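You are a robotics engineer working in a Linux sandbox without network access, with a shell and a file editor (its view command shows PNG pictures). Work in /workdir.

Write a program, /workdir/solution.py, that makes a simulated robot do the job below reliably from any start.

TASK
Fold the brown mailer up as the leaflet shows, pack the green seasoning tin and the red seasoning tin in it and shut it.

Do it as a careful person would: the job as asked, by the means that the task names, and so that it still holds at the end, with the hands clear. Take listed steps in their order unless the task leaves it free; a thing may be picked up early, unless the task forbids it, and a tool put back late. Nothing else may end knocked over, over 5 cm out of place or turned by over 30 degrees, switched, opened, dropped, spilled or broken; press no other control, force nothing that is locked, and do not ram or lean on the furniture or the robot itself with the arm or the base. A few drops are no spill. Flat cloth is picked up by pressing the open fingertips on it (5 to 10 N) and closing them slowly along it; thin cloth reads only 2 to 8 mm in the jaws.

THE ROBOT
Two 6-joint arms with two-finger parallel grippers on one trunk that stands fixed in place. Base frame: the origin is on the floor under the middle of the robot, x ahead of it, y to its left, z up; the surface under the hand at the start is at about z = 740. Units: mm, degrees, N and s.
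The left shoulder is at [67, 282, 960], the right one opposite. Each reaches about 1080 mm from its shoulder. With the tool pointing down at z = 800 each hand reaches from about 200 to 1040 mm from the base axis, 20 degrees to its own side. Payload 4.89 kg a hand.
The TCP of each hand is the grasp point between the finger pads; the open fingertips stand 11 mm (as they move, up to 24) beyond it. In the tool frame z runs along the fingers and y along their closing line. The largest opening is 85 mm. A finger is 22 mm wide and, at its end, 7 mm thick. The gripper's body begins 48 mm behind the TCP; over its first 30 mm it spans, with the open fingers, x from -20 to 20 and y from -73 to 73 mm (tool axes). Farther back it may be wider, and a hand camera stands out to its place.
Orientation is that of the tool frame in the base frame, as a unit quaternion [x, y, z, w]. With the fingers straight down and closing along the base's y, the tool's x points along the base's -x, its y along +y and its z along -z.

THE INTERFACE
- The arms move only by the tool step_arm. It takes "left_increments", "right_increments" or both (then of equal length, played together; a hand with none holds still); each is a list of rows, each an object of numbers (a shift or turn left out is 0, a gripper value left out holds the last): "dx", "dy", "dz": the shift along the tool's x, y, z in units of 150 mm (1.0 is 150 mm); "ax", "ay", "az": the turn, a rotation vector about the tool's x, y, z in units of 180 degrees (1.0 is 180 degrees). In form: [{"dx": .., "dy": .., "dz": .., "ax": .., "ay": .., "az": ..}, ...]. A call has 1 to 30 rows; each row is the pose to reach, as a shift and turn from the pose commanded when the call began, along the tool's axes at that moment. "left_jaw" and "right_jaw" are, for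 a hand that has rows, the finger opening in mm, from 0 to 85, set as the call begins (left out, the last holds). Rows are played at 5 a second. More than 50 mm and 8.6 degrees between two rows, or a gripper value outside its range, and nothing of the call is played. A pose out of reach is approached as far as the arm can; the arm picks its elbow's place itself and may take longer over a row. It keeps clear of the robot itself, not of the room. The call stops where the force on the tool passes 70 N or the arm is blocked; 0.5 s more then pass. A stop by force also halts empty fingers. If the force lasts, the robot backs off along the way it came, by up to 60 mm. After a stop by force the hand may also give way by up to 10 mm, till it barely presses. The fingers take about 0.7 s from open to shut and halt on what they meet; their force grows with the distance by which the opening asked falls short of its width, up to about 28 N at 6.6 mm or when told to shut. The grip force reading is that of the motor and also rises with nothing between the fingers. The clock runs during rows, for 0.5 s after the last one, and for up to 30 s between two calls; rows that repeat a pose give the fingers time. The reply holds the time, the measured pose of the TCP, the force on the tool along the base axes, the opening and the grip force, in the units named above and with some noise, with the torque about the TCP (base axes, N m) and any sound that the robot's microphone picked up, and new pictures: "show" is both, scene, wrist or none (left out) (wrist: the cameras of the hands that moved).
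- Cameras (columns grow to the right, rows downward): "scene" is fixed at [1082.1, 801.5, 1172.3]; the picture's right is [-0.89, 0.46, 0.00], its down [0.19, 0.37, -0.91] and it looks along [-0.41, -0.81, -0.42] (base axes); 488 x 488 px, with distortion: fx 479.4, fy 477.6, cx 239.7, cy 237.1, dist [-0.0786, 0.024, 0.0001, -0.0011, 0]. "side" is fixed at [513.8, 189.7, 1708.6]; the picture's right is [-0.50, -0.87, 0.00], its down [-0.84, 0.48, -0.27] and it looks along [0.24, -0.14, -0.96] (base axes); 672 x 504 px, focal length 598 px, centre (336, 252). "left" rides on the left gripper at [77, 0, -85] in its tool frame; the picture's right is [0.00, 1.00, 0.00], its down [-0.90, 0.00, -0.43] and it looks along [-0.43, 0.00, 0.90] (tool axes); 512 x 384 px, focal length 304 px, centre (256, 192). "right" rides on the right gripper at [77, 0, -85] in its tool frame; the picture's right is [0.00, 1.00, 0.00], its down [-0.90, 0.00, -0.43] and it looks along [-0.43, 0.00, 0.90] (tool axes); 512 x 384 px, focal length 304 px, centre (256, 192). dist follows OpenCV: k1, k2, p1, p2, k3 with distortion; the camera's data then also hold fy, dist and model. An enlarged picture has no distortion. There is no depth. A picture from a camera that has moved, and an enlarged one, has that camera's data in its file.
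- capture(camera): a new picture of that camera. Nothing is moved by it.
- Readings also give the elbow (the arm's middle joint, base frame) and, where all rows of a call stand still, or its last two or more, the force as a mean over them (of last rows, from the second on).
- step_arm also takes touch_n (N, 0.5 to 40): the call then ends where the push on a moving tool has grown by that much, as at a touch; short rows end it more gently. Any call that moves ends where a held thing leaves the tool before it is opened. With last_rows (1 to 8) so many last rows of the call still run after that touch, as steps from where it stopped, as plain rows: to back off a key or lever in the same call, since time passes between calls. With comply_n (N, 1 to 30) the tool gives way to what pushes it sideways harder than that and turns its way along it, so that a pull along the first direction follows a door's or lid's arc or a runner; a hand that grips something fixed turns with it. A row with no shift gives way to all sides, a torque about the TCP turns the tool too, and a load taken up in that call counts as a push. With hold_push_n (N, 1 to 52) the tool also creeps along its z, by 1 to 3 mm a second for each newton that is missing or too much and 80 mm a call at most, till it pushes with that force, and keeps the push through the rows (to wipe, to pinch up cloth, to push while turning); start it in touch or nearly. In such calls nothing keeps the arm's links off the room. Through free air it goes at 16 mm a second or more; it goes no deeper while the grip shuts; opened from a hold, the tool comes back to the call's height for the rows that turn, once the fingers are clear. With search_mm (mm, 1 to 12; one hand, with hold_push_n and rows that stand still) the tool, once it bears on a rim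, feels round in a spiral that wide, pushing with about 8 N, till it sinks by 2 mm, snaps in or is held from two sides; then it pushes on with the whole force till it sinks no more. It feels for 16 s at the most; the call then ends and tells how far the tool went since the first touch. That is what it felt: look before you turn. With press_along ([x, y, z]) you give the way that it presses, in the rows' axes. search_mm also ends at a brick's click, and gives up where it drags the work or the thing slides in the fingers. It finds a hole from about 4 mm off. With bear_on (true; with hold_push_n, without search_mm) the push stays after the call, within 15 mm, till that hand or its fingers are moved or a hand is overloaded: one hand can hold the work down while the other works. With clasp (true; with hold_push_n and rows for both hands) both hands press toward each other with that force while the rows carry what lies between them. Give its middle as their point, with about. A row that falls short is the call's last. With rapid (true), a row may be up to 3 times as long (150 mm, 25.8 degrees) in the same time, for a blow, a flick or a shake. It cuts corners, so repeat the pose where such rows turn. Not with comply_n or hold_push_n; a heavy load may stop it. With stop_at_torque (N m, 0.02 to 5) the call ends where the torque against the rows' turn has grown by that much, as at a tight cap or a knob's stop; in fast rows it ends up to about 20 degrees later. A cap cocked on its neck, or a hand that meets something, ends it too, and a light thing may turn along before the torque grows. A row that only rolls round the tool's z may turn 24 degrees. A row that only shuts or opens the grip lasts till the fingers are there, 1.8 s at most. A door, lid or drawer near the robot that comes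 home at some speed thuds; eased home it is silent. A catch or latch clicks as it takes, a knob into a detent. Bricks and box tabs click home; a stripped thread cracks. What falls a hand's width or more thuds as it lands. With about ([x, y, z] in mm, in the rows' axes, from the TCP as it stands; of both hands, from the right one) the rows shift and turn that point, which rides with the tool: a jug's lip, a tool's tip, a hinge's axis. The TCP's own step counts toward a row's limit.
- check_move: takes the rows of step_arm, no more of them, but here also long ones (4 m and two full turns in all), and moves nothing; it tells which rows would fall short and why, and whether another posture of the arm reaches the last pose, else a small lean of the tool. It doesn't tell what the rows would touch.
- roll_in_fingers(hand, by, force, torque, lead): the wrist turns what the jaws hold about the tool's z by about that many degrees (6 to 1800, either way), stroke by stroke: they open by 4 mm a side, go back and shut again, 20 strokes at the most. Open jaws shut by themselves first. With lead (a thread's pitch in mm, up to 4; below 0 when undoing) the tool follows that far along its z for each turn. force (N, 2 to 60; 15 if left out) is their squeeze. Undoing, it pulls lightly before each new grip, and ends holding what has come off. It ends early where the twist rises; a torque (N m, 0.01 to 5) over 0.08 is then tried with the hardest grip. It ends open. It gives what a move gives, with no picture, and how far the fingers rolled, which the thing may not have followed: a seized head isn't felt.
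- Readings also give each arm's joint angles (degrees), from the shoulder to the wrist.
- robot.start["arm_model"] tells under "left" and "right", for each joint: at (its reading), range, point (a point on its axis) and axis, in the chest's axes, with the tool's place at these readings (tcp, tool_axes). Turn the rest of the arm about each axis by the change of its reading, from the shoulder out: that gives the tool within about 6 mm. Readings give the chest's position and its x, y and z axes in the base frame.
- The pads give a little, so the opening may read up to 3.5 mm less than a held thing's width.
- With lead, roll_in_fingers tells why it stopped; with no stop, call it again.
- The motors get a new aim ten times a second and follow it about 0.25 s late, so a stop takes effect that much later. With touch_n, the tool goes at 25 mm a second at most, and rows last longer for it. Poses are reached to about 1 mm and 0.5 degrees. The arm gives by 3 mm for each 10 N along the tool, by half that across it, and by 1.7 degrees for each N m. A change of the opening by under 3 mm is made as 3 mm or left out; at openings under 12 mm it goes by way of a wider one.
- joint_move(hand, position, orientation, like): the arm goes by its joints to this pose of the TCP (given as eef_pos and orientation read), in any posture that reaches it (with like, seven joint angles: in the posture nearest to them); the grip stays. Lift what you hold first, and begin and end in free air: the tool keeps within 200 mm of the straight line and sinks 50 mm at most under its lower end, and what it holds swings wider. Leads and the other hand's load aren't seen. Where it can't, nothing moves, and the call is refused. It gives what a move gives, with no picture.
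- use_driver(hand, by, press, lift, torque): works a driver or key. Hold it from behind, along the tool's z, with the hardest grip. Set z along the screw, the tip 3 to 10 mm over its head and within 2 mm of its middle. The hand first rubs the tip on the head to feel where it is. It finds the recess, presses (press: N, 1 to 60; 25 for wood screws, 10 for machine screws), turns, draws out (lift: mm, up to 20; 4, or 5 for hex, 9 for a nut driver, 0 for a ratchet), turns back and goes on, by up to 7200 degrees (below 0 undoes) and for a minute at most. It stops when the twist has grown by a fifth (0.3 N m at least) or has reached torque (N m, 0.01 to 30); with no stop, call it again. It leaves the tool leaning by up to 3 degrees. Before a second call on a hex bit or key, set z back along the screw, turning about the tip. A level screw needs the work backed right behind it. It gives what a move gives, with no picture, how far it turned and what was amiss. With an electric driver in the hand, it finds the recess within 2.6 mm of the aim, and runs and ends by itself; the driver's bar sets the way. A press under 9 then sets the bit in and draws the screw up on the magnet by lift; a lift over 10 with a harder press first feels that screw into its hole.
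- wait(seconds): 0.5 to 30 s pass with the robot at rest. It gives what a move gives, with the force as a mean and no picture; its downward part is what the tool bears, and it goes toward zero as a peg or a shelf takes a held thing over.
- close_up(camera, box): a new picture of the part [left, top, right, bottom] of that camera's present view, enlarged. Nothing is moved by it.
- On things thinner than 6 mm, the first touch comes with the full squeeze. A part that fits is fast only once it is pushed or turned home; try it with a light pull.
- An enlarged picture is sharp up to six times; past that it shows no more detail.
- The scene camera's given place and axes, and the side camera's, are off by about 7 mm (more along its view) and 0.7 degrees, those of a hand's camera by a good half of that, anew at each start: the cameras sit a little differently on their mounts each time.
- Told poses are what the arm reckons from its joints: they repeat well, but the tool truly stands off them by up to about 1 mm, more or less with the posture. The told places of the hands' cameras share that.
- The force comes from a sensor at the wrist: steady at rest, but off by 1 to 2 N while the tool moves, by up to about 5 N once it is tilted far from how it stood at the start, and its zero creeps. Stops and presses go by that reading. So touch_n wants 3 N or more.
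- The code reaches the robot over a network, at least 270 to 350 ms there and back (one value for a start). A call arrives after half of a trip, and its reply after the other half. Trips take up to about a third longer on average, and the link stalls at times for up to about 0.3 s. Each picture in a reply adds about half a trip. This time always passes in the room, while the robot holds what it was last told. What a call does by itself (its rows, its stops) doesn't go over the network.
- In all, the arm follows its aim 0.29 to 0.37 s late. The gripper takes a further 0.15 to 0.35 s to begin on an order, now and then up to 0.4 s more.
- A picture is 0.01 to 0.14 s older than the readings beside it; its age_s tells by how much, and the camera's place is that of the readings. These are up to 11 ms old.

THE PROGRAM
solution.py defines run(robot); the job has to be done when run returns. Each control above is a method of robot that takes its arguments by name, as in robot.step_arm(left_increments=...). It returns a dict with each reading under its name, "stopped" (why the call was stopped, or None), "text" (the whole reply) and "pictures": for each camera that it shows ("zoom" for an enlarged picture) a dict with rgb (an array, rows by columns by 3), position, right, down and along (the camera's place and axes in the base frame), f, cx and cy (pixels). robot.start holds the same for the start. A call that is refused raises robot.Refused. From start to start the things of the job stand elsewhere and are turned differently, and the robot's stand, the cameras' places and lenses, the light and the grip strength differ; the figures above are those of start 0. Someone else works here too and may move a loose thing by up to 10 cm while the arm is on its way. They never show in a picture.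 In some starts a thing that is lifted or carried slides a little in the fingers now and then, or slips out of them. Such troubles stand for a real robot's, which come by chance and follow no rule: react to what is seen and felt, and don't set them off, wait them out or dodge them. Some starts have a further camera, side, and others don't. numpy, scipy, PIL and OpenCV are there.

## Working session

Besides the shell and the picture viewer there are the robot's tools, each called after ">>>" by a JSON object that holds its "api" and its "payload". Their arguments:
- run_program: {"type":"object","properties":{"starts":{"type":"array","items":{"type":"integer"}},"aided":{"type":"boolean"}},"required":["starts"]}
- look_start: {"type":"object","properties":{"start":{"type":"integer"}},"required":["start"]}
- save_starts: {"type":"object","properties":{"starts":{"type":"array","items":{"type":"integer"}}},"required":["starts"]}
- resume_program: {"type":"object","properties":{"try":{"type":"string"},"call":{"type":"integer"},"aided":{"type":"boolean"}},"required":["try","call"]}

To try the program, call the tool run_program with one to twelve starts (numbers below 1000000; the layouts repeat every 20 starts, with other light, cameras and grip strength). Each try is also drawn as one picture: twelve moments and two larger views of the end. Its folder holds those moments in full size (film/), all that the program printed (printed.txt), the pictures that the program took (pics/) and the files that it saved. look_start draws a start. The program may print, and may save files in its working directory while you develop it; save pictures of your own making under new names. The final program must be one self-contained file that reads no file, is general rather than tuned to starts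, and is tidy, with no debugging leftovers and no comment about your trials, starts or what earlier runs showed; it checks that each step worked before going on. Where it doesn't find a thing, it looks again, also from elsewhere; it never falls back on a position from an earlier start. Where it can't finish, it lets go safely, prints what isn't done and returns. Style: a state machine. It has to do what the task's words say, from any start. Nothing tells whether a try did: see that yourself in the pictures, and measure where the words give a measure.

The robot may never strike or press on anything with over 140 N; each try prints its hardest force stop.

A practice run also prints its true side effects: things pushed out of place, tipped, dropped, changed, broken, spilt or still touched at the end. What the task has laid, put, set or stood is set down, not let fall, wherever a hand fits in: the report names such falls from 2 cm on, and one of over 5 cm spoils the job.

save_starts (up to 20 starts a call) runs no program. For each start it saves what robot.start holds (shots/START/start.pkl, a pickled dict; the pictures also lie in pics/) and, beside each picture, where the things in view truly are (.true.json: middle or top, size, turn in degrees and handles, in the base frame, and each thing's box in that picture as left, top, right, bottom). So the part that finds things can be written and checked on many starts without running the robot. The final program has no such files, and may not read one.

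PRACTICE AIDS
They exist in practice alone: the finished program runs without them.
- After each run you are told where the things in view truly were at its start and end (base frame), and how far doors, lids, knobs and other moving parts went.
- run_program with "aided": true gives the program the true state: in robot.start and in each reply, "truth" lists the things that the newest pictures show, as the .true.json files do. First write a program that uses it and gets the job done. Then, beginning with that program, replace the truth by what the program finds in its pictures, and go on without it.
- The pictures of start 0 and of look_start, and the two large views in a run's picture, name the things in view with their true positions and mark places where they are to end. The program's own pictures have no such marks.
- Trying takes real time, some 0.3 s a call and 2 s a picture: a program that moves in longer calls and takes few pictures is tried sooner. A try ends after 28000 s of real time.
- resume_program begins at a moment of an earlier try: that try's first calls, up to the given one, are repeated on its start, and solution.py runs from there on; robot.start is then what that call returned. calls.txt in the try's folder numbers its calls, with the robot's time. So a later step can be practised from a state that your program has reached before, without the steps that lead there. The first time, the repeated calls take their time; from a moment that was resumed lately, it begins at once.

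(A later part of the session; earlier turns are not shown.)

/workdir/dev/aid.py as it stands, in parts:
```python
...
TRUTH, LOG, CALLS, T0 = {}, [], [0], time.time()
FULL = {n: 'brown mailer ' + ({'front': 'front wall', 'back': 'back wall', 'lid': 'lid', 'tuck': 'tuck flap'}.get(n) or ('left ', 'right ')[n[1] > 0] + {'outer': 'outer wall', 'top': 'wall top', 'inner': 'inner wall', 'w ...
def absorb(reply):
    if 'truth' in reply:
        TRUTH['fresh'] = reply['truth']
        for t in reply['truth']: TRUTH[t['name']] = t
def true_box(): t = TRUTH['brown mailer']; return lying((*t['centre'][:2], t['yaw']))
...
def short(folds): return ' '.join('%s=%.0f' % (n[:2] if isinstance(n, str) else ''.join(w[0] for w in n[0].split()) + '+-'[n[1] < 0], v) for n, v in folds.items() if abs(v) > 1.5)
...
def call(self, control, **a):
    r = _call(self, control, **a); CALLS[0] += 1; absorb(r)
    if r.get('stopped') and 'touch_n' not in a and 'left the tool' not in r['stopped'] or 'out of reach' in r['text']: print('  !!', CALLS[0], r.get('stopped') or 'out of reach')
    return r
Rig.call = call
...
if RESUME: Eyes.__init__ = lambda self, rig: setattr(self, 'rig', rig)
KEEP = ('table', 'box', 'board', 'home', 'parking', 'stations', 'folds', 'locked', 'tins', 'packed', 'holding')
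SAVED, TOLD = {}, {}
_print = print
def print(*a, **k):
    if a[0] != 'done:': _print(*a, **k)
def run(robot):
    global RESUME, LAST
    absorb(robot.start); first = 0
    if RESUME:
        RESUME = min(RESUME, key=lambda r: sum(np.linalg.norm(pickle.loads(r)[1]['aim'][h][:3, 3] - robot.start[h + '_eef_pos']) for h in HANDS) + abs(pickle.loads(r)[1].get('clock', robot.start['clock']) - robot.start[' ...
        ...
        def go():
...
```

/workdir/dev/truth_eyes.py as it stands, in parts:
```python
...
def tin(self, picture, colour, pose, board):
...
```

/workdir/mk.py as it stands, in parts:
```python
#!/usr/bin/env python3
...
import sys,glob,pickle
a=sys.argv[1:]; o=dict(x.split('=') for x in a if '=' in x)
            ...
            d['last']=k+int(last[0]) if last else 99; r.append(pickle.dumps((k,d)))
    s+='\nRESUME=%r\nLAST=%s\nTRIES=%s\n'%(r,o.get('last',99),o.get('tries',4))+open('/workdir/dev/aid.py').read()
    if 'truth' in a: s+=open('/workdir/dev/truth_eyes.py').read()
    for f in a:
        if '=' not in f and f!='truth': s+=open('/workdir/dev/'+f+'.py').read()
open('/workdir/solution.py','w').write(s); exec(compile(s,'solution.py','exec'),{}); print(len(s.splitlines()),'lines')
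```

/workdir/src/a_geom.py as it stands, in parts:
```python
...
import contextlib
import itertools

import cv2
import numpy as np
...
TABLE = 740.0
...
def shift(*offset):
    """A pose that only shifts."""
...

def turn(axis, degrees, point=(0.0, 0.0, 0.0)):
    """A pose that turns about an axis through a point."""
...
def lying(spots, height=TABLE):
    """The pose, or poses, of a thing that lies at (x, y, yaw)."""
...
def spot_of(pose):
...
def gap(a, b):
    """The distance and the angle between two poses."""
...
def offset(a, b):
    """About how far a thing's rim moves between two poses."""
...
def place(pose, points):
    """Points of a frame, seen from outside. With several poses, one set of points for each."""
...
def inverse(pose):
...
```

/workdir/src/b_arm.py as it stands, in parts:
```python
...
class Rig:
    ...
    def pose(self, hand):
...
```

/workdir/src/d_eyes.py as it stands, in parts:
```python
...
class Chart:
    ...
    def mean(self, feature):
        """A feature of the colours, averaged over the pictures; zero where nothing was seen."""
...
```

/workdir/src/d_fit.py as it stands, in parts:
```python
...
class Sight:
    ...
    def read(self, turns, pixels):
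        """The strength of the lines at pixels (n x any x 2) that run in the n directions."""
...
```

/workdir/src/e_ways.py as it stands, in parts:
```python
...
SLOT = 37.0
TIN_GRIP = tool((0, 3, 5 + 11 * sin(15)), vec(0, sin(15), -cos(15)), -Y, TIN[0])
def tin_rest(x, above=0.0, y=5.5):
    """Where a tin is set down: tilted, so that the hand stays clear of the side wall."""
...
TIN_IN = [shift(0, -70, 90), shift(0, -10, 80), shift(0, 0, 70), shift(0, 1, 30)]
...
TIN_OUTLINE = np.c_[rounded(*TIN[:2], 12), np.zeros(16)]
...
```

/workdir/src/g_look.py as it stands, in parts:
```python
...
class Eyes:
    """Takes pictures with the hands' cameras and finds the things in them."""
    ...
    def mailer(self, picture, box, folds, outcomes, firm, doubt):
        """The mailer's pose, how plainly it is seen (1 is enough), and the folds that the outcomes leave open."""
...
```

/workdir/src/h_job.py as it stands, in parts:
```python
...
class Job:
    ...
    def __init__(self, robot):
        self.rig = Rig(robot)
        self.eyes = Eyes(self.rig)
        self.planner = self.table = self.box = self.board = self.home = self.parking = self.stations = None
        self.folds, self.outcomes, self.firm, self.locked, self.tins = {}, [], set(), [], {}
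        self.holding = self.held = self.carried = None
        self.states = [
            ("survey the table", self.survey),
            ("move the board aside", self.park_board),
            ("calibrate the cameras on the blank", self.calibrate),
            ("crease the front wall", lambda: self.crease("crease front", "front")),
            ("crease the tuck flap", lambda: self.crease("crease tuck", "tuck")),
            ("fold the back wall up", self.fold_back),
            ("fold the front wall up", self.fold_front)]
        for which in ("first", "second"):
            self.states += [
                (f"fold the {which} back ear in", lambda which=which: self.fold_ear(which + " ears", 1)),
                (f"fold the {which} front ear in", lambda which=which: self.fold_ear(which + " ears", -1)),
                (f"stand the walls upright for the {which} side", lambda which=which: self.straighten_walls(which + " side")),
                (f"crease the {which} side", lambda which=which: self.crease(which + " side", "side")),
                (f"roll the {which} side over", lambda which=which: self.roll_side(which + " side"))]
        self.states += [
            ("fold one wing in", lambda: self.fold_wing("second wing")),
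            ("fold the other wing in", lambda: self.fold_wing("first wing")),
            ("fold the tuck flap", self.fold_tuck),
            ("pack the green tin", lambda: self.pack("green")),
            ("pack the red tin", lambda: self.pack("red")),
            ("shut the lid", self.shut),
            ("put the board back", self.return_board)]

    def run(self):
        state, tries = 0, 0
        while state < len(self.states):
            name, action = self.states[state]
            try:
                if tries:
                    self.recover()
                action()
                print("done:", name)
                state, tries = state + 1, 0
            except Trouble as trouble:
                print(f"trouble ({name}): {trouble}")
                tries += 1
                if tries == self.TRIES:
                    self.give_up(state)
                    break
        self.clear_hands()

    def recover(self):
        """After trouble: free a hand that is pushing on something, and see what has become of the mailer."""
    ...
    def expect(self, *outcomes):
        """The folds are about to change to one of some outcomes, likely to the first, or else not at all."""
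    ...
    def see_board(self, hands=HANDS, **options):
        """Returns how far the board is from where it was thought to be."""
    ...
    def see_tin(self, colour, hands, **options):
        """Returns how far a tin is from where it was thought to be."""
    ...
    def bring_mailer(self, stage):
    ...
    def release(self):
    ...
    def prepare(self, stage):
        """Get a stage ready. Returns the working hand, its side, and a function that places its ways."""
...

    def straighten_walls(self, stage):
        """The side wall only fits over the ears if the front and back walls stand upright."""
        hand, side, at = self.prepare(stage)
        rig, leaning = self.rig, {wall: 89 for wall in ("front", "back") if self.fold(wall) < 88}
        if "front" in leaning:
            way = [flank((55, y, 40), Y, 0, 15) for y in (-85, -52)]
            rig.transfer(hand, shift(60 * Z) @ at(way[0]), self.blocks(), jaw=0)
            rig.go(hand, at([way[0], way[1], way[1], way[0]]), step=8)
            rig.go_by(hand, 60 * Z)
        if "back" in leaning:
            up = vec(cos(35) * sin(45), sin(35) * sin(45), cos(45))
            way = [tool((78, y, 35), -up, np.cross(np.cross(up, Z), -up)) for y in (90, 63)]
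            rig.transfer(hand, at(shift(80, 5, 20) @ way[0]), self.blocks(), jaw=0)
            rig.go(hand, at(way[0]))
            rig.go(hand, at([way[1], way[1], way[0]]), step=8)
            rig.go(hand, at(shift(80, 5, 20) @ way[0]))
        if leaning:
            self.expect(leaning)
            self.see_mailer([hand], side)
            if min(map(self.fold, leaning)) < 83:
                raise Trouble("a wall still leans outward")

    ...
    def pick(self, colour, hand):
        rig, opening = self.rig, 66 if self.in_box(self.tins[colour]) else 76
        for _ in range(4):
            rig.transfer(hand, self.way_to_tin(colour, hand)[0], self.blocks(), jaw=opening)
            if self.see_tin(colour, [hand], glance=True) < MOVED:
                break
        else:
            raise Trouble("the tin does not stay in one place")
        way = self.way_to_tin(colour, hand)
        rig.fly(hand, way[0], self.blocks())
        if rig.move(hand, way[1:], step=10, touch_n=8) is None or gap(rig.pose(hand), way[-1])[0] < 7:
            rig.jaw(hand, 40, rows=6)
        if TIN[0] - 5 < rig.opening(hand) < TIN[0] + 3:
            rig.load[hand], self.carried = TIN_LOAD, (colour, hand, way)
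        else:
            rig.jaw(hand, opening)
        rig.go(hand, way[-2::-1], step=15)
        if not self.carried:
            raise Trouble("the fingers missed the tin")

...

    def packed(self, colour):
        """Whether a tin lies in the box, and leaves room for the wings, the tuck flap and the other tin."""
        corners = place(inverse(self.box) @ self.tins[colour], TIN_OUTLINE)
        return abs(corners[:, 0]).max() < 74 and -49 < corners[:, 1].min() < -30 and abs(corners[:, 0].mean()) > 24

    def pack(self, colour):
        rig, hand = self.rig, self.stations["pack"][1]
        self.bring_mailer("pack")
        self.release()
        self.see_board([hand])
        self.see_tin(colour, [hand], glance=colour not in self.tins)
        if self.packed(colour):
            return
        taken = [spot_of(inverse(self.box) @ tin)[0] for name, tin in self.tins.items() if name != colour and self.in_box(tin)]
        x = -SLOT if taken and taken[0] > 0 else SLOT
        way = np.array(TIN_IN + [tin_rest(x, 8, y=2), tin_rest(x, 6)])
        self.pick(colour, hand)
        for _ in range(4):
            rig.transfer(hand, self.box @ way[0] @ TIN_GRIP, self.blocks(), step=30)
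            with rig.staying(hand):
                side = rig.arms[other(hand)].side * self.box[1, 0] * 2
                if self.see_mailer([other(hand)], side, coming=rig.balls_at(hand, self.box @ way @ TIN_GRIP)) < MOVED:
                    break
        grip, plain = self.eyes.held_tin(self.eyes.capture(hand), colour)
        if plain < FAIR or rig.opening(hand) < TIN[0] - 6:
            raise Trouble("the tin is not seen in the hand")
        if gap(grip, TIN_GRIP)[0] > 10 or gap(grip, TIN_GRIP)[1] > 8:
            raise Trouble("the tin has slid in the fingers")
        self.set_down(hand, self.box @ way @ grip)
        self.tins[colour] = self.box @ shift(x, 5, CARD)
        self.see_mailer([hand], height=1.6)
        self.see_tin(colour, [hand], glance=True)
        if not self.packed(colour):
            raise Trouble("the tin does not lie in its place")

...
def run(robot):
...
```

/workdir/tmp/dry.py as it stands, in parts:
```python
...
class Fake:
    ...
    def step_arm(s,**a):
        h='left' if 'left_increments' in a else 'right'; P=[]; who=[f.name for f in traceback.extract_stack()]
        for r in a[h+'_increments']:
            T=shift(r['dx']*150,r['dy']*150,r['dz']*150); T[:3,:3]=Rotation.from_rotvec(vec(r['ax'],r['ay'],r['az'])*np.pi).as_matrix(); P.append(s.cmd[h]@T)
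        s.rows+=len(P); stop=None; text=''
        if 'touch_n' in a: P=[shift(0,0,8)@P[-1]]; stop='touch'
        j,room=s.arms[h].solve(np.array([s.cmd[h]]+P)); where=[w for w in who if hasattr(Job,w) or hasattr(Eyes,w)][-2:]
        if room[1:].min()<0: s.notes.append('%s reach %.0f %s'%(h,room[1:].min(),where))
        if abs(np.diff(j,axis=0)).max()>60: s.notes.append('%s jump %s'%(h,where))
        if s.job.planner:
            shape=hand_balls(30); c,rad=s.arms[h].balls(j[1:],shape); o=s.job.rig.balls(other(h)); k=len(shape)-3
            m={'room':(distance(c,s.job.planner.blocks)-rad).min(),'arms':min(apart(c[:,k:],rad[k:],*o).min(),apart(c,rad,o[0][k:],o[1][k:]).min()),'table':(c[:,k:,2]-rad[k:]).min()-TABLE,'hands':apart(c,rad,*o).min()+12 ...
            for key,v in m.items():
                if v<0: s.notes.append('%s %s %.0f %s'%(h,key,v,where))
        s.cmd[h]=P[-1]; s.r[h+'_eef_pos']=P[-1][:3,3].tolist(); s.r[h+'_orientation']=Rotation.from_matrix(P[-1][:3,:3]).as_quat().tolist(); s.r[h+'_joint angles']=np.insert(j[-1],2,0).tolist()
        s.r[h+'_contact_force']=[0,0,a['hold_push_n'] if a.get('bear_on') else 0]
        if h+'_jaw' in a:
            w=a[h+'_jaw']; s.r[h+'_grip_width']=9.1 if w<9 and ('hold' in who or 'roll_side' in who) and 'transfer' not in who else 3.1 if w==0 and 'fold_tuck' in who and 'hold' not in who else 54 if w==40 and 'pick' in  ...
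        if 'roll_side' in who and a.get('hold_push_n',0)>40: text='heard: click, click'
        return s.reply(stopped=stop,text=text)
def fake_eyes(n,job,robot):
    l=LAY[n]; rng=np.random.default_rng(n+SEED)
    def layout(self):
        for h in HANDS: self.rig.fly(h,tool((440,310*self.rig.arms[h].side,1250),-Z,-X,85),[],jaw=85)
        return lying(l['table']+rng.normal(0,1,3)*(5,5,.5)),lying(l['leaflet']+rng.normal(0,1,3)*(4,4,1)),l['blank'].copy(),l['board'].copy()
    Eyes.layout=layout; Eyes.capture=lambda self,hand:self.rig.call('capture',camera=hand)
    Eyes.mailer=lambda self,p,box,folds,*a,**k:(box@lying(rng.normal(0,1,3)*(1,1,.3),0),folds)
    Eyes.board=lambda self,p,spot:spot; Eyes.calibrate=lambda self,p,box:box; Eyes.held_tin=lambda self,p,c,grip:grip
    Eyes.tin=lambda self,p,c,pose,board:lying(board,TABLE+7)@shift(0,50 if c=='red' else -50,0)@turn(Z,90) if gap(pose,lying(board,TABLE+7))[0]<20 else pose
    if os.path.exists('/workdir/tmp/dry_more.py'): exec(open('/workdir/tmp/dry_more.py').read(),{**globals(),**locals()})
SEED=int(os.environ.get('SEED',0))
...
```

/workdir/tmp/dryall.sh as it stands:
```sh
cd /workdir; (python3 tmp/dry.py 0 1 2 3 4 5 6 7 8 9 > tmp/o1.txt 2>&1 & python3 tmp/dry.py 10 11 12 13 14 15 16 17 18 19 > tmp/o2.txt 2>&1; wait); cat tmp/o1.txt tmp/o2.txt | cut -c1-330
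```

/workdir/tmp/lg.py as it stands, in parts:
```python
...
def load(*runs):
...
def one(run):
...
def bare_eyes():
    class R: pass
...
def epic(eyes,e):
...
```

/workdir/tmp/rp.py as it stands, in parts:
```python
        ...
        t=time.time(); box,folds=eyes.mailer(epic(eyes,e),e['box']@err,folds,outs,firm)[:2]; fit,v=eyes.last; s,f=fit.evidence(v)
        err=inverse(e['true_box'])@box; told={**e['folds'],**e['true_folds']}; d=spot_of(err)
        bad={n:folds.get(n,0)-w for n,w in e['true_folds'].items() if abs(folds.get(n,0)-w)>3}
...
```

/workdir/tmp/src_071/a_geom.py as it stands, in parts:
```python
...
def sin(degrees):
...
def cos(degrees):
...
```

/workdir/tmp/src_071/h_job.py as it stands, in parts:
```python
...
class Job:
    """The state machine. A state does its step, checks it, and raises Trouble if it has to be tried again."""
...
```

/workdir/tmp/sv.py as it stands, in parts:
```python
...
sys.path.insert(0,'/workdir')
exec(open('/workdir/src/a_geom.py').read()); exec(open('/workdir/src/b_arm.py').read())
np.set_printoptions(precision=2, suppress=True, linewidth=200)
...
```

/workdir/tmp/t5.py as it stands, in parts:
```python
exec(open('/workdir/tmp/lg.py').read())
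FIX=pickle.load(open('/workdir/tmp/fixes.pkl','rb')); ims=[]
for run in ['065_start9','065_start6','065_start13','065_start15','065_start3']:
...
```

```bash
cd /workdir && python3 - <<'E'
p='src/h_job.py'; s=open(p).read()
def rep(a,b,n=1):
    global s
    assert s.count(a)>=1,a
    assert n==0 or s.count(a)==n,(a,s.count(a))
    s=s.replace(a,b)
def cut(a,b,new):
    global s
    i=s.index(a); j=s.index(b,i); s=s[:i]+new+s[j:]
cut("        self.folds, self.outcomes, self.firm","    def run(self)",'''        self.folds, self.outcomes, self.firm, self.locked, self.tins, self.slots = {}, [], set(), [], {}, {}
        self.holding = self.held = self.carried = None
        self.states = [
            ("survey the table", self.survey),
            ("move the board aside", self.park_board),
            ("calibrate the cameras on the blank", self.calibrate),
            ("crease the front wall", partial(self.crease, "crease front", "front")),
            ("crease the tuck flap", partial(self.crease, "crease tuck", "tuck")),
            ("fold the back wall up", self.fold_back),
            ("fold the front wall up", self.fold_front),
            ("fold the first back ear in", partial(self.fold_ear, "first ears", 1)),
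            ("fold the first front ear in", partial(self.fold_ear, "first ears", -1)),
            ("stand the walls upright", self.straighten_walls),
            ("crease the first side", partial(self.crease, "first side", "side")),
            ("roll the first side over", partial(self.roll_side, "first side")),
            ("fold the second back ear in", partial(self.fold_ear, "second ears", 1)),
            ("fold the second front ear in", partial(self.fold_ear, "second ears", -1)),
            ("crease the second side", partial(self.crease, "second side", "side")),
            ("roll the second side over", partial(self.roll_side, "second side")),
            ("fold one wing in", partial(self.fold_wing, "second wing")),
            ("fold the other wing in", partial(self.fold_wing, "first wing")),
            ("fold the tuck flap", self.fold_tuck),
            ("pack the green tin", partial(self.pack, "green")),
            ("pack the red tin", partial(self.pack, "red")),
            ("shut the lid", self.shut),
            ("put the board back", self.return_board)]

''')
rep("def straighten_walls(self, stage):","def straighten_walls(self):")
rep('''upright."""
        hand, side, at = self.prepare(stage)
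''','''upright."""
        hand, side, at = self.prepare("first side")
''')
rep('''        rig.go(hand, way[-2::-1], step=15)
''','''        rig.go(hand, [pose for pose in way[::-1] if pose[2, 3] > rig.aim[hand][2, 3] + 10] + [way[0]], step=15)
''')
cut("    def packed(self, colour):","        self.pick(colour, hand)",'''    def packed(self, colour):
        """Whether a tin lies in the box and leaves room for the wings, the tuck flap and the other tin."""
        corners = place(inverse(self.box) @ self.tins[colour], TIN_OUTLINE)
        if abs(corners[:, 0]).max() < 74 and -49 < corners[:, 1].min() < -30 and abs(corners[:, 0].mean()) > 24:
            self.slots[colour] = np.sign(corners[:, 0].mean()) * SLOT
        return colour in self.slots

    def pack(self, colour):
        rig, hand = self.rig, self.stations["pack"][1]
        self.bring_mailer("pack")
        self.release()
        self.see_board([hand])
        self.see_tin(colour, [hand], glance=colour not in self.tins)
        if self.packed(colour):
            return
        x = -SLOT if SLOT in self.slots.values() else SLOT
        way = np.array(TIN_IN + [tin_rest(x, 8, y=2), tin_rest(x, 6)])
''')
open(p,'w').write(s)
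p='src/a_geom.py'; s=open(p).read()
rep("import itertools\n","import itertools\nfrom functools import partial\n"); open(p,'w').write(s)

p='dev/aid.py'; s=open(p).read()
rep("'tins', 'packed', 'holding')","'tins', 'slots', 'holding', 'held', 'carried', 'outcomes', 'firm')")
rep('''    if a[0] != 'done:': _print(*a, **k)
''','''    if a[0] != 'done:':
        _print(*a, file=NOTES, flush=True)
        if LOUD or not str(a[0]).startswith('  ') or str(a[0]).startswith('  !!'): _print(*a)
NOTES = open('notes.txt', 'w') if __name__ != 'builtins' else None
''')
rep("CALLS[0] += 1; absorb(r)\n","CALLS[0] += 1; absorb(r)\n    if 'heard' in r['text']: print('   ', CALLS[0], [l for l in r['text'].splitlines() if l.startswith('heard')])\n")
rep("and 'left the tool' not in r['stopped'] or","and ('left the tool' not in r['stopped'] or any(len(v) for v in self.load.values())) or")
rep("print('  !!', CALLS[0], r.get('stopped') or 'out of reach')","print('  !!', CALLS[0], (r.get('stopped') or 'out of reach')[:70])")
s+='''
def watch(name):
    inner = getattr(Eyes, name)
    def outer(self, picture, *a):
        r = inner(self, picture, *a); e = picture.entry
        e.setdefault('seen', []).append(dict(name=name, args=pickle.loads(pickle.dumps(a)), result=r, fixes=self.fixes.copy(), doubt=self.doubt.copy())); e['what'] = name
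        fresh = {t['name']: t for t in e['truth'] or []}; note = ''
        if name == 'mailer':
            note = ' prior off %.0f ' % offset(a[0], r[0]) * (offset(a[0], r[0]) > 7) + ' '.join('%s(%s)' % (short({n: v}) or short({n: 9})[:-1] + '0', '%.0f' % fresh[FULL[n]]['now'] if FULL[n] in fresh else '') for n, v in r[2].items())
            if 'brown mailer' in fresh:
                d = spot_of(inverse(true_box()) @ r[0]); e['err'] = d
                if np.linalg.norm(d * (1, 1, 1.5)) > 4.5: note += ' ERR %s' % d
        elif name == 'held_tin':
            D = TIN_GRIP @ inverse(r[0]); note = str(np.r_[D[:3, 3], Rotation.from_matrix(D[:3, :3]).as_rotvec(degrees=True)])
        else:
            c = [np.linalg.norm(t['centre'][:2] - r[0][:2, 3]) for t in e['truth'] or [] if t['name'] == ('prep board' if name == 'board' else 'seasoning tin')]
            if c and min(c) > 8: note = 'ERR %.0f' % min(c)
        if note or r[1] < 1: print('    %d %s q%.2f' % (e['call'], name, r[1]), note)
        return r
    setattr(Eyes, name, outer)
for _name in ('mailer', 'board', 'tin', 'held_tin'): watch(_name)
'''
open(p,'w').write(s)
p='mk.py'; s=open(p).read()
rep("'\\nRESUME=%r\\nLAST=%s\\nTRIES=%s\\n'%(r,o.get('last',99),o.get('tries',4))","'\\nRESUME=%r\\nLAST=%s\\nTRIES=%s\\nLOUD=%s\\n'%(r,o.get('last',99),o.get('tries',4),o.get('loud',int('resume' in o)))")
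open(p,'w').write(s)

p='tmp/dry.py'; s=open(p).read()
cut("    Eyes.mailer=lambda","    if os.path.exists",'''    Eyes.mailer=lambda self,p,box,folds,*a,**k:(box@lying(rng.normal(0,1,3)*(1,1,.3),0),1.5,{})
    Eyes.board=lambda self,p,pose,d:(pose,1.5); Eyes.calibrate=lambda self,p,box:box; Eyes.held_tin=lambda self,p,c:(TIN_GRIP,2)
    Eyes.tin=lambda self,p,c,pose,d:(lying(job.board,TABLE+7)@shift(0,50 if c=='red' else -50,0)@turn(Z,90) if gap(pose,lying(job.board,TABLE+7))[0]<20 else pose,2)
    class P:
        def __init__(s,h): s.hand=h
    Eyes.capture=lambda self,hand:self.rig.call('capture',camera=hand) and P(hand)
''')
rep("if 'touch_n' in a: P=","if 'touch_n' in a and 'touch' in who: P=")
open(p,'w').write(s)
E
./mk.py && ls notes.txt 2>/dev/null; cat tmp/dryall.sh; OMP_NUM_THREADS=1 timeout 500 python3 tmp/dry.py 0 1
```

```text
2298 lines
cd /workdir; (python3 tmp/dry.py 0 1 2 3 4 5 6 7 8 9 > tmp/o1.txt 2>&1 & python3 tmp/dry.py 10 11 12 13 14 15 16 17 18 19 > tmp/o2.txt 2>&1; wait); cat tmp/o1.txt tmp/o2.txt | cut -c1-330
0 24s calls 429 pics 80 rows 3947 []
1 19s calls 439 pics 82 rows 4153 []
```

```bash
cd /workdir && cat > tmp/t6.py <<'E'
exec(open('/workdir/tmp/lg.py').read())
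import time
FIX=pickle.load(open('/workdir/tmp/fixes.pkl','rb')); rng=np.random.default_rng(0); R=[]
for run in sys.argv[1:]:
    L=[e for e in one(run) if e['what']=='mailer' and not e.get('calib')]; eyes=bare_eyes(); eyes.fixes=FIX[run]; eyes.doubt=np.tile(np.repeat((0.6,0.08),3),2)
    for e in L[3::2]:
        a=rng.uniform(0,360); prior=e['true_box']@lying((100*cos(a),100*sin(a),rng.uniform(-25,25)),0); t=time.time()
        box,q,_=eyes.mailer(epic(eyes,e),prior,{**e['folds'],**e['true_folds']},[],set(),0)
        R.append((offset(box,e['true_box']),q,time.time()-t))
        if R[-1][0]>8 or q<1: print(run,e['call'],'off %.0f q %.2f'%R[-1][:2])
np.set_printoptions(precision=2); print(len(R),np.percentile(R,(0,50,90,100),axis=0))
E
export OMP_NUM_THREADS=1; (python3 tmp/t6.py 065_start9 065_start3 065_start13 > tmp/o3.txt 2>&1 &) ; python3 tmp/t6.py 065_start6 065_start15 065_start2; sleep 5; cat tmp/o3.txt; bash tmp/dryall.sh
```

```text
65 [[0.34 1.17 0.7 ]
 [1.62 1.43 0.85]
 [3.1  1.52 1.06]
 [4.74 1.59 1.36]]
065_start3 605 off 9 q 0.93
74 [[0.51 0.93 0.67]
 [2.82 1.43 0.78]
 [3.97 1.54 0.95]
 [8.73 1.63 1.42]]
0 25s calls 429 pics 80 rows 3947 []
1 19s calls 439 pics 82 rows 4153 []
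2 22s calls 426 pics 79 rows 4144 []
3 25s calls 504 pics 90 rows 4967 []
4 24s calls 430 pics 81 rows 3971 []
5 34s calls 420 pics 79 rows 4018 []
6 30s calls 441 pics 82 rows 4178 []
7 37s calls 445 pics 83 rows 4133 []
8 30s calls 414 pics 79 rows 3832 []
9 24s calls 428 pics 81 rows 4069 []
10 32s calls 434 pics 81 rows 4258 []
11 22s calls 435 pics 82 rows 4141 []
12 26s calls 425 pics 80 rows 4011 []
13 23s calls 407 pics 77 rows 3785 []
14 21s calls 439 pics 82 rows 4212 []
15 34s calls 433 pics 81 rows 4111 []
16 27s calls 453 pics 82 rows 4319 []
17 38s calls 441 pics 82 rows 4153 []
18 26s calls 433 pics 82 rows 4153 []
19 31s calls 440 pics 82 rows 4172 []
```

```bash
cd /workdir
./mk.py && cp -r src tmp/src_072
```

```text
2298 lines
```

>>> {"api": "run_program", "payload": {"starts": [20,24,25,27,30,31,32,34,36,37,38,39], "aided": true}}

```text
start 20: the program crashed; ended at 36 s after 17 calls; force stops 0; side effects: none; picture: runs/072_start20/film.png
truly, at the start (base frame, mm): brown mailer middle [785.0, 201.0, 741.0], turned -154.0 degrees; seasoning tin middle [675.0, -125.0, 756.0], turned 93.0 degrees; brown mailer inside top [786.0, 197.0, 743.0], turned -154.0 degrees; seasoning tin middle [576.0, -129.0, 756.0], turned 93.0 degrees; brown mailer right front ear middle [646.0, 227.0, 741.0], turned to -0.0 degrees (shut 90.0, open 0.0); brown mailer front wall middle [747.0, 277.0, 741.0], turned to 0.0 degrees (shut 90.0, open 0.0); prep board middle [625.0, -127.0, 743.0], turned 93.0 degrees; brown mailer right outer wall middle [672.0, 146.0, 741.0], turned to -0.0 degrees (shut 90.0, open 0.0); brown mailer right wall top middle [641.0, 131.0, 741.0], turned to 0.0 degrees (shut 90.0, open 0.0); brown mailer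 left front ear middle [850.0, 326.0, 741.0], turned to -0.0 degrees (shut 90.0, open 0.0); brown mailer right inner wall middle [610.0, 116.0, 741.0], turned to 0.0 degrees (shut 90.0, open 0.0); brown mailer right lid wing middle [764.0, 2.0, 741.0], turned to 0.0 degrees (shut 90.0, open 0.0); brown mailer right back ear middle [719.0, 75.0, 741.0], turned to 0.0 degrees (shut 90.0, open 0.0); brown mailer left outer wall middle [897.0, 255.0, 741.0], turned to -0.0 degrees (shut 90.0, open 0.0); brown mailer back wall middle [822.0, 124.0, 741.0], turned to -0.0 degrees (shut 90.0, open 0.0); brown mailer left wall top middle [929.0, 270.0, 741.0], turned to 0.0 degrees (shut 90.0, open 0.0)
truly, at the end (base frame, mm): brown mailer middle [785.0, 201.0, 741.0], turned -154.0 degrees; seasoning tin middle [675.0, -125.0, 756.0], turned 93.0 degrees; brown mailer inside top [786.0, 197.0, 743.0], turned -154.0 degrees; seasoning tin middle [576.0, -129.0, 756.0], turned 93.0 degrees; brown mailer front wall middle [747.0, 277.0, 741.0], turned to 0.0 degrees (shut 90.0, open 0.0); brown mailer right front ear middle [646.0, 227.0, 741.0], turned to -0.0 degrees (shut 90.0, open 0.0); brown mailer right outer wall middle [672.0, 146.0, 741.0], turned to -0.0 degrees (shut 90.0, open 0.0); brown mailer back wall middle [822.0, 124.0, 741.0], turned to -0.0 degrees (shut 90.0, open 0.0); brown mailer right wall top middle [641.0, 131.0, 741.0], turned to 0.0 degrees (shut 90.0, open 0.0); brown mailer right back ear middle [719.0, 75.0, 741.0], turned to 0.0 degrees (shut 90.0, open 0.0); brown mailer left front ear middle [850.0, 326.0, 741.0], turned to -0.0 degrees (shut 90.0, open 0.0); brown mailer left outer wall middle [897.0, 255.0, 741.0], turned to -0.0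 degrees (shut 90.0, open 0.0); brown mailer right inner wall middle [610.0, 116.0, 741.0], turned to 0.0 degrees (shut 90.0, open 0.0); brown mailer left back ear middle [924.0, 175.0, 741.0], turned to 0.0 degrees (shut 90.0, open 0.0); brown mailer left wall top middle [929.0, 270.0, 741.0], turned to 0.0 degrees (shut 90.0, open 0.0); brown mailer lid middle [859.0, 48.0, 741.0], turned to -0.0 degrees (shut 90.0, open 0.0)
truly, parts that move: brown mailer right front ear turns from 90 (shut) to 0 (open) degrees: -0 at the start, -0 to -0 on the way, -0 at the end; brown mailer front wall turns from 90 (shut) to 0 (open) degrees: 0 at the start, 0 to 0 on the way, 0 at the end; brown mailer right outer wall turns from 90 (shut) to 0 (open) degrees: -0 at the start, -0 to -0 on the way, -0 at the end; brown mailer right wall top turns from 90 (shut) to 0 (open) degrees: 0 at the start, 0 to 0 on the way, 0 at the end; brown mailer left front ear turns from 90 (shut) to 0 (open) degrees: -0 at the start, -0 to -0 on the way, -0 at the end; brown mailer right inner wall turns from 90 (shut) to 0 (open) degrees: 0 at the start, 0 to 0 on the way, 0 at the end; brown mailer right lid wing turns from 90 (shut) to 0 (open) degrees: 0 at the start, 0 to 0 on the way, 0 at the end; brown mailer right back ear turns from 90 (shut) to 0 (open) degrees: 0 at the start, 0 to 0 on the way, 0 at the end
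Traceback (most recent call last):
  File "solution.py", line 2273, in run
    try: job.run()
         ~~~~~~~^^
  File "solution.py", line 1573, in run
    action()
    ~~~~~~^^
  File "solution.py", line 2263, in go
    try: action()
         ~~~~~~^^
  File "solution.py", line 1711, in survey
    self.see_mailer()
    ~~~~~~~~~~~~~~~^^
  File "solution.py", line 1651, in see_mailer
    self.find("mailer", hands, lambda: place(self.box, outline_of(self.folds)), self.measure_mailer, wish, **options)
    ~~~~~~~~~^^^^^^^^^^^^^^^^^^^^^^^^^^^^^^^^^^^^^^^^^^^^^^^^^^^^^^^^^^^^^^^^^^^^^^^^^^^^^^^^^^^^^^^^^^^^^^^^^^^^^^^^
  File "solution.py", line 1642, in find
    moved, plain = measure(picture, doubt)
                   ~~~~~~~^^^^^^^^^^^^^^^^
  File "solution.py", line 1656, in measure_mailer
    box, plain, folds = self.eyes.mailer(picture, self.box, self.folds, self.outcomes, self.firm, doubt)
                        ~~~~~~~~~~~~~~~~^^^^^^^^^^^^^^^^^^^^^^^^^^^^^^^^^^^^^^^^^^^^^^^^^^^^^^^^^^^^^^^^
  File "solution.py", line 2286, in outer
    note = ' prior off %.0f ' % offset(a[0], r[0]) * (offset(a[0], r[0]) > 7) + ' '.join('%s(%s)' % (short({n: v}) or short({n: 9})[:-1] + '0', '%.0f' % fresh[FULL[n]]['now'] if FULL[n] in fresh else '') for n, v in r[2].items())
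           ~~~~~~~~~~~~~~~~~~~~~~~~~~~~~~~~~~~~~~~~^~~~~~~~~~~~~~~~~~~~~~~~~~
TypeError: can't multiply sequence by non-int of type 'numpy.bool'

start 24: the program crashed; ended at 35 s after 17 calls; force stops 0; side effects: none; picture: runs/072_start24/film.png
truly, at the start (base frame, mm): brown mailer middle [801.0, 151.0, 741.0], turned -141.0 degrees; seasoning tin middle [644.0, -126.0, 756.0], turned 115.0 degrees; brown mailer inside top [804.0, 148.0, 743.0], turned -141.0 degrees; seasoning tin middle [553.0, -168.0, 756.0], turned 115.0 degrees; prep board middle [599.0, -147.0, 743.0], turned 115.0 degrees; brown mailer right inner wall middle [650.0, 30.0, 741.0], turned to 0.0 degrees (shut 90.0, open 0.0); brown mailer right wall top middle [677.0, 51.0, 741.0], turned to 0.0 degrees (shut 90.0, open 0.0); brown mailer right back ear middle [765.0, 15.0, 741.0], turned to 0.0 degrees (shut 90.0, open 0.0); brown mailer right lid wing middle [825.0, -47.0, 741.0], turned to 0.0 degrees (shut 90.0, open 0.0); brown mailer right front ear middle [660.0, 146.0, 741.0], turned to -0.0 degrees (shut 90.0, open 0.0); brown mailer front wall middle [748.0, 218.0, 741.0], turned to 0.0 degrees (shut 90.0, open 0.0); brown mailer right outer wall middle [704.0, 73.0, 741.0], turned to -0.0 degrees (shut 90.0, open 0.0); brown mailer left front ear middle [838.0, 288.0, 741.0], turned to -0.0 degrees (shut 90.0, open 0.0); brown mailer lid middle [907.0, 19.0, 741.0], turned to -0.0 degrees (shut 90.0, open 0.0)
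truly, at the end (base frame, mm): brown mailer middle [801.0, 151.0, 741.0], turned -141.0 degrees; seasoning tin middle [644.0, -126.0, 756.0], turned 115.0 degrees; brown mailer inside top [804.0, 148.0, 743.0], turned -141.0 degrees; seasoning tin middle [553.0, -168.0, 756.0], turned 115.0 degrees; brown mailer front wall middle [748.0, 218.0, 741.0], turned to 0.0 degrees (shut 90.0, open 0.0); brown mailer right front ear middle [660.0, 146.0, 741.0], turned to -0.0 degrees (shut 90.0, open 0.0); brown mailer right outer wall middle [704.0, 73.0, 741.0], turned to -0.0 degrees (shut 90.0, open 0.0); brown mailer back wall middle [855.0, 84.0, 741.0], turned to -0.0 degrees (shut 90.0, open 0.0); brown mailer right wall top middle [677.0, 51.0, 741.0], turned to 0.0 degrees (shut 90.0, open 0.0); brown mailer right back ear middle [765.0, 15.0, 741.0], turned to 0.0 degrees (shut 90.0, open 0.0); brown mailer left front ear middle [838.0, 288.0, 741.0], turned to -0.0 degrees (shut 90.0, open 0.0); brown mailer right inner wall middle [650.0, 30.0, 741.0], turned to 0.0 degrees (shut 90.0, open 0.0); brown mailer left outer wall middle [899.0, 229.0, 741.0], turned to -0.0 degrees (shut 90.0, open 0.0); brown mailer left back ear middle [943.0, 157.0, 741.0], turned to 0.0 degrees (shut 90.0, open 0.0); brown mailer left wall top middle [926.0, 251.0, 741.0], turned to 0.0 degrees (shut 90.0, open 0.0); brown mailer lid middle [907.0, 19.0, 741.0], turned to -0.0 degrees (shut 90.0, open 0.0)
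truly, parts that move: brown mailer right inner wall turns from 90 (shut) to 0 (open) degrees: 0 at the start, 0 to 0 on the way, 0 at the end; brown mailer right wall top turns from 90 (shut) to 0 (open) degrees: 0 at the start, 0 to 0 on the way, 0 at the end; brown mailer right back ear turns from 90 (shut) to 0 (open) degrees: 0 at the start, 0 to 0 on the way, 0 at the end; brown mailer right lid wing turns from 90 (shut) to 0 (open) degrees: 0 at the start, 0 to 0 on the way, 0 at the end; brown mailer right front ear turns from 90 (shut) to 0 (open) degrees: -0 at the start, -0 to -0 on the way, -0 at the end; brown mailer front wall turns from 90 (shut) to 0 (open) degrees: 0 at the start, 0 to 0 on the way, 0 at the end; brown mailer right outer wall turns from 90 (shut) to 0 (open) degrees: -0 at the start, -0 to -0 on the way, -0 at the end; brown mailer left front ear turns from 90 (shut) to 0 (open) degrees: -0 at the start, -0 to -0 on the way, -0 at the end
Traceback (most recent call last):
  File "solution.py", line 2273, in run
    try: job.run()
         ~~~~~~~^^
  File "solution.py", line 1573, in run
    action()
    ~~~~~~^^
  File "solution.py", line 2263, in go
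    try: action()
         ~~~~~~^^
  File "solution.py", line 1711, in survey
    self.see_mailer()
    ~~~~~~~~~~~~~~~^^
  File "solution.py", line 1651, in see_mailer
    self.find("mailer", hands, lambda: place(self.box, outline_of(self.folds)), self.measure_mailer, wish, **options)
    ~~~~~~~~~^^^^^^^^^^^^^^^^^^^^^^^^^^^^^^^^^^^^^^^^^^^^^^^^^^^^^^^^^^^^^^^^^^^^^^^^^^^^^^^^^^^^^^^^^^^^^^^^^^^^^^^^
  File "solution.py", line 1642, in find
    moved, plain = measure(picture, doubt)
                   ~~~~~~~^^^^^^^^^^^^^^^^
  File "solution.py", line 1656, in measure_mailer
    box, plain, folds = self.eyes.mailer(picture, self.box, self.folds, self.outcomes, self.firm, doubt)
                        ~~~~~~~~~~~~~~~~^^^^^^^^^^^^^^^^^^^^^^^^^^^^^^^^^^^^^^^^^^^^^^^^^^^^^^^^^^^^^^^^
  File "solution.py", line 2286, in outer
    note = ' prior off %.0f ' % offset(a[0], r[0]) * (offset(a[0], r[0]) > 7) + ' '.join('%s(%s)' % (short({n: v}) or short({n: 9})[:-1] + '0', '%.0f' % fresh[FULL[n]]['now'] if FULL[n] in fresh else '') for n, v in r[2].items())
           ~~~~~~~~~~~~~~~~~~~~~~~~~~~~~~~~~~~~~~~~^~~~~~~~~~~~~~~~~~~~~~~~~~
TypeError: can't multiply sequence by non-int of type 'numpy.bool'

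start 25: the program crashed; ended at 36 s after 17 calls; force stops 0; side effects: none; picture: runs/072_start25/film.png
truly, at the start (base frame, mm): brown mailer middle [825.0, 225.0, 741.0], turned -168.0 degrees; seasoning tin middle [507.0, 31.0, 756.0], turned -170.0 degrees; brown mailer inside top [825.0, 221.0, 743.0], turned -168.0 degrees; seasoning tin middle [524.0, -68.0, 756.0], turned -170.0 degrees; prep board middle [515.0, -18.0, 743.0], turned -170.0 degrees; brown mailer right front ear middle [695.0, 283.0, 741.0], turned to -0.0 degrees (shut 90.0, open 0.0); brown mailer right inner wall middle [635.0, 183.0, 741.0], turned to 0.0 degrees (shut 90.0, open 0.0); brown mailer right wall top middle [668.0, 191.0, 741.0], turned to 0.0 degrees (shut 90.0, open 0.0); brown mailer right outer wall middle [702.0, 198.0, 741.0], turned to -0.0 degrees (shut 90.0, open 0.0); brown mailer right lid wing middle [758.0, 37.0, 741.0], turned to 0.0 degrees (shut 90.0, open 0.0); brown mailer front wall middle [806.0, 308.0, 741.0], turned to 0.0 degrees (shut 90.0, open 0.0); brown mailer right back ear middle [732.0, 118.0, 741.0], turned to 0.0 degrees (shut 90.0, open 0.0); brown mailer tuck flap middle [878.0, -19.0, 741.0], turned to -0.0 degrees (shut 90.0, open 0.0)
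truly, at the end (base frame, mm): brown mailer middle [825.0, 225.0, 741.0], turned -168.0 degrees; seasoning tin middle [507.0, 31.0, 756.0], turned -170.0 degrees; brown mailer inside top [825.0, 221.0, 743.0], turned -168.0 degrees; seasoning tin middle [524.0, -68.0, 756.0], turned -170.0 degrees; brown mailer front wall middle [806.0, 308.0, 741.0], turned to 0.0 degrees (shut 90.0, open 0.0); brown mailer back wall middle [843.0, 141.0, 741.0], turned to -0.0 degrees (shut 90.0, open 0.0); brown mailer right outer wall middle [702.0, 198.0, 741.0], turned to -0.0 degrees (shut 90.0, open 0.0); brown mailer right front ear middle [695.0, 283.0, 741.0], turned to -0.0 degrees (shut 90.0, open 0.0); brown mailer right back ear middle [732.0, 118.0, 741.0], turned to 0.0 degrees (shut 90.0, open 0.0); brown mailer left outer wall middle [947.0, 252.0, 741.0], turned to -0.0 degrees (shut 90.0, open 0.0); brown mailer right wall top middle [668.0, 191.0, 741.0], turned to 0.0 degrees (shut 90.0, open 0.0); brown mailer left front ear middle [918.0, 332.0, 741.0], turned to -0.0 degrees (shut 90.0, open 0.0); brown mailer left back ear middle [954.0, 167.0, 741.0], turned to 0.0 degrees (shut 90.0, open 0.0); brown mailer left wall top middle [981.0, 259.0, 741.0], turned to 0.0 degrees (shut 90.0, open 0.0); brown mailer right inner wall middle [635.0, 183.0, 741.0], turned to 0.0 degrees (shut 90.0, open 0.0); brown mailer lid middle [861.0, 60.0, 741.0], turned to -0.0 degrees (shut 90.0, open 0.0)
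truly, parts that move: brown mailer right front ear turns from 90 (shut) to 0 (open) degrees: -0 at the start, -0 to -0 on the way, -0 at the end; brown mailer right inner wall turns from 90 (shut) to 0 (open) degrees: 0 at the start, 0 to 0 on the way, 0 at the end; brown mailer right wall top turns from 90 (shut) to 0 (open) degrees: 0 at the start, 0 to 0 on the way, 0 at the end; brown mailer right outer wall turns from 90 (shut) to 0 (open) degrees: -0 at the start, -0 to -0 on the way, -0 at the end; brown mailer right lid wing turns from 90 (shut) to 0 (open) degrees: 0 at the start, 0 to 0 on the way, 0 at the end; brown mailer front wall turns from 90 (shut) to 0 (open) degrees: 0 at the start, 0 to 0 on the way, 0 at the end; brown mailer right back ear turns from 90 (shut) to 0 (open) degrees: 0 at the start, 0 to 0 on the way, 0 at the end; brown mailer tuck flap turns from 90 (shut) to 0 (open) degrees: -0 at the start, -0 to -0 on the way, -0 at the end
Traceback (most recent call last):
  File "solution.py", line 2273, in run
    try: job.run()
         ~~~~~~~^^
  File "solution.py", line 1573, in run
    action()
    ~~~~~~^^
  File "solution.py", line 2263, in go
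    try: action()
         ~~~~~~^^
  File "solution.py", line 1711, in survey
    self.see_mailer()
    ~~~~~~~~~~~~~~~^^
  File "solution.py", line 1651, in see_mailer
    self.find("mailer", hands, lambda: place(self.box, outline_of(self.folds)), self.measure_mailer, wish, **options)
    ~~~~~~~~~^^^^^^^^^^^^^^^^^^^^^^^^^^^^^^^^^^^^^^^^^^^^^^^^^^^^^^^^^^^^^^^^^^^^^^^^^^^^^^^^^^^^^^^^^^^^^^^^^^^^^^^^
  File "solution.py", line 1642, in find
    moved, plain = measure(picture, doubt)
                   ~~~~~~~^^^^^^^^^^^^^^^^
  File "solution.py", line 1656, in measure_mailer
    box, plain, folds = self.eyes.mailer(picture, self.box, self.folds, self.outcomes, self.firm, doubt)
                        ~~~~~~~~~~~~~~~~^^^^^^^^^^^^^^^^^^^^^^^^^^^^^^^^^^^^^^^^^^^^^^^^^^^^^^^^^^^^^^^^
  File "solution.py", line 2286, in outer
    note = ' prior off %.0f ' % offset(a[0], r[0]) * (offset(a[0], r[0]) > 7) + ' '.join('%s(%s)' % (short({n: v}) or short({n: 9})[:-1] + '0', '%.0f' % fresh[FULL[n]]['now'] if FULL[n] in fresh else '') for n, v in r[2].items())
           ~~~~~~~~~~~~~~~~~~~~~~~~~~~~~~~~~~~~~~~~^~~~~~~~~~~~~~~~~~~~~~~~~~
TypeError: can't multiply sequence by non-int of type 'numpy.bool'

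start 27: the program crashed; ended at 35 s after 17 calls; force stops 0; side effects: none; picture: runs/072_start27/film.png
truly, at the start (base frame, mm): brown mailer middle [451.0, 598.0, 741.0], turned -100.0 degrees; seasoning tin middle [454.0, 136.0, 756.0], turned -10.0 degrees; brown mailer inside top [455.0, 598.0, 743.0], turned -100.0 degrees; seasoning tin middle [471.0, 235.0, 756.0], turned -10.0 degrees; brown mailer back wall middle [535.0, 583.0, 741.0], turned to -0.0 degrees (shut 90.0, open 0.0); brown mailer right back ear middle [514.0, 472.0, 741.0], turned to 0.0 degrees (shut 90.0, open 0.0); brown mailer right outer wall middle [429.0, 475.0, 741.0], turned to -0.0 degrees (shut 90.0, open 0.0); brown mailer lid middle [618.0, 569.0, 741.0], turned to -0.0 degrees (shut 90.0, open 0.0); brown mailer right lid wing middle [600.0, 465.0, 741.0], turned to 0.0 degrees (shut 90.0, open 0.0); brown mailer right wall top middle [423.0, 441.0, 741.0], turned to 0.0 degrees (shut 90.0, open 0.0); brown mailer left back ear middle [554.0, 696.0, 741.0], turned to 0.0 degrees (shut 90.0, open 0.0); brown mailer front wall middle [367.0, 613.0, 741.0], turned to 0.0 degrees (shut 90.0, open 0.0); brown mailer right inner wall middle [417.0, 407.0, 741.0], turned to 0.0 degrees (shut 90.0, open 0.0); brown mailer right front ear middle [349.0, 501.0, 741.0], turned to -0.0 degrees (shut 90.0, open 0.0); brown mailer left lid wing middle [636.0, 673.0, 741.0], turned to 0.0 degrees (shut 90.0, open 0.0); brown mailer left outer wall middle [473.0, 721.0, 741.0], turned to -0.0 degrees (shut 90.0, open 0.0)
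truly, at the end (base frame, mm): brown mailer middle [451.0, 598.0, 741.0], turned -100.0 degrees; seasoning tin middle [454.0, 136.0, 756.0], turned -10.0 degrees; brown mailer inside top [455.0, 598.0, 743.0], turned -100.0 degrees; seasoning tin middle [471.0, 235.0, 756.0], turned -10.0 degrees; brown mailer back wall middle [535.0, 583.0, 741.0], turned to -0.0 degrees (shut 90.0, open 0.0); brown mailer left back ear middle [554.0, 696.0, 741.0], turned to 0.0 degrees (shut 90.0, open 0.0); brown mailer lid middle [618.0, 569.0, 741.0], turned to -0.0 degrees (shut 90.0, open 0.0); brown mailer right back ear middle [514.0, 472.0, 741.0], turned to 0.0 degrees (shut 90.0, open 0.0); brown mailer left outer wall middle [473.0, 721.0, 741.0], turned to -0.0 degrees (shut 90.0, open 0.0); brown mailer front wall middle [367.0, 613.0, 741.0], turned to 0.0 degrees (shut 90.0, open 0.0); brown mailer right outer wall middle [429.0, 475.0, 741.0], turned to -0.0 degrees (shut 90.0, open 0.0); brown mailer left lid wing middle [636.0, 673.0, 741.0], turned to 0.0 degrees (shut 90.0, open 0.0); brown mailer left wall top middle [479.0, 756.0, 741.0], turned to 0.0 degrees (shut 90.0, open 0.0); brown mailer right lid wing middle [600.0, 465.0, 741.0], turned to 0.0 degrees (shut 90.0, open 0.0); brown mailer left front ear middle [388.0, 725.0, 741.0], turned to -0.0 degrees (shut 90.0, open 0.0); brown mailer right wall top middle [423.0, 441.0, 741.0], turned to 0.0 degrees (shut 90.0, open 0.0)
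truly, parts that move: brown mailer back wall turns from 90 (shut) to 0 (open) degrees: -0 at the start, -0 to -0 on the way, -0 at the end; brown mailer right back ear turns from 90 (shut) to 0 (open) degrees: 0 at the start, 0 to 0 on the way, 0 at the end; brown mailer right outer wall turns from 90 (shut) to 0 (open) degrees: -0 at the start, -0 to -0 on the way, -0 at the end; brown mailer lid turns from 90 (shut) to 0 (open) degrees: -0 at the start, -0 to -0 on the way, -0 at the end; brown mailer right lid wing turns from 90 (shut) to 0 (open) degrees: 0 at the start, 0 to 0 on the way, 0 at the end; brown mailer right wall top turns from 90 (shut) to 0 (open) degrees: 0 at the start, 0 to 0 on the way, 0 at the end; brown mailer left back ear turns from 90 (shut) to 0 (open) degrees: 0 at the start, 0 to 0 on the way, 0 at the end; brown mailer front wall turns from 90 (shut) to 0 (open) degrees: 0 at the start, 0 to 0 on the way, 0 at the end
Traceback (most recent call last):
  File "solution.py", line 2273, in run
    try: job.run()
         ~~~~~~~^^
  File "solution.py", line 1573, in run
    action()
    ~~~~~~^^
  File "solution.py", line 2263, in go
    try: action()
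         ~~~~~~^^
  File "solution.py", line 1711, in survey
    self.see_mailer()
    ~~~~~~~~~~~~~~~^^
  File "solution.py", line 1651, in see_mailer
    self.find("mailer", hands, lambda: place(self.box, outline_of(self.folds)), self.measure_mailer, wish, **options)
    ~~~~~~~~~^^^^^^^^^^^^^^^^^^^^^^^^^^^^^^^^^^^^^^^^^^^^^^^^^^^^^^^^^^^^^^^^^^^^^^^^^^^^^^^^^^^^^^^^^^^^^^^^^^^^^^^^
  File "solution.py", line 1642, in find
    moved, plain = measure(picture, doubt)
                   ~~~~~~~^^^^^^^^^^^^^^^^
  File "solution.py", line 1656, in measure_mailer
    box, plain, folds = self.eyes.mailer(picture, self.box, self.folds, self.outcomes, self.firm, doubt)
                        ~~~~~~~~~~~~~~~~^^^^^^^^^^^^^^^^^^^^^^^^^^^^^^^^^^^^^^^^^^^^^^^^^^^^^^^^^^^^^^^^
  File "solution.py", line 2286, in outer
    note = ' prior off %.0f ' % offset(a[0], r[0]) * (offset(a[0], r[0]) > 7) + ' '.join('%s(%s)' % (short({n: v}) or short({n: 9})[:-1] + '0', '%.0f' % fresh[FULL[n]]['now'] if FULL[n] in fresh else '') for n, v in r[2].items())
           ~~~~~~~~~~~~~~~~~~~~~~~~~~~~~~~~~~~~~~~~^~~~~~~~~~~~~~~~~~~~~~~~~~
TypeError: can't multiply sequence by non-int of type 'numpy.bool'

start 30: the program crashed; ended at 37 s after 17 calls; force stops 0; side effects: none; picture: runs/072_start30/film.png
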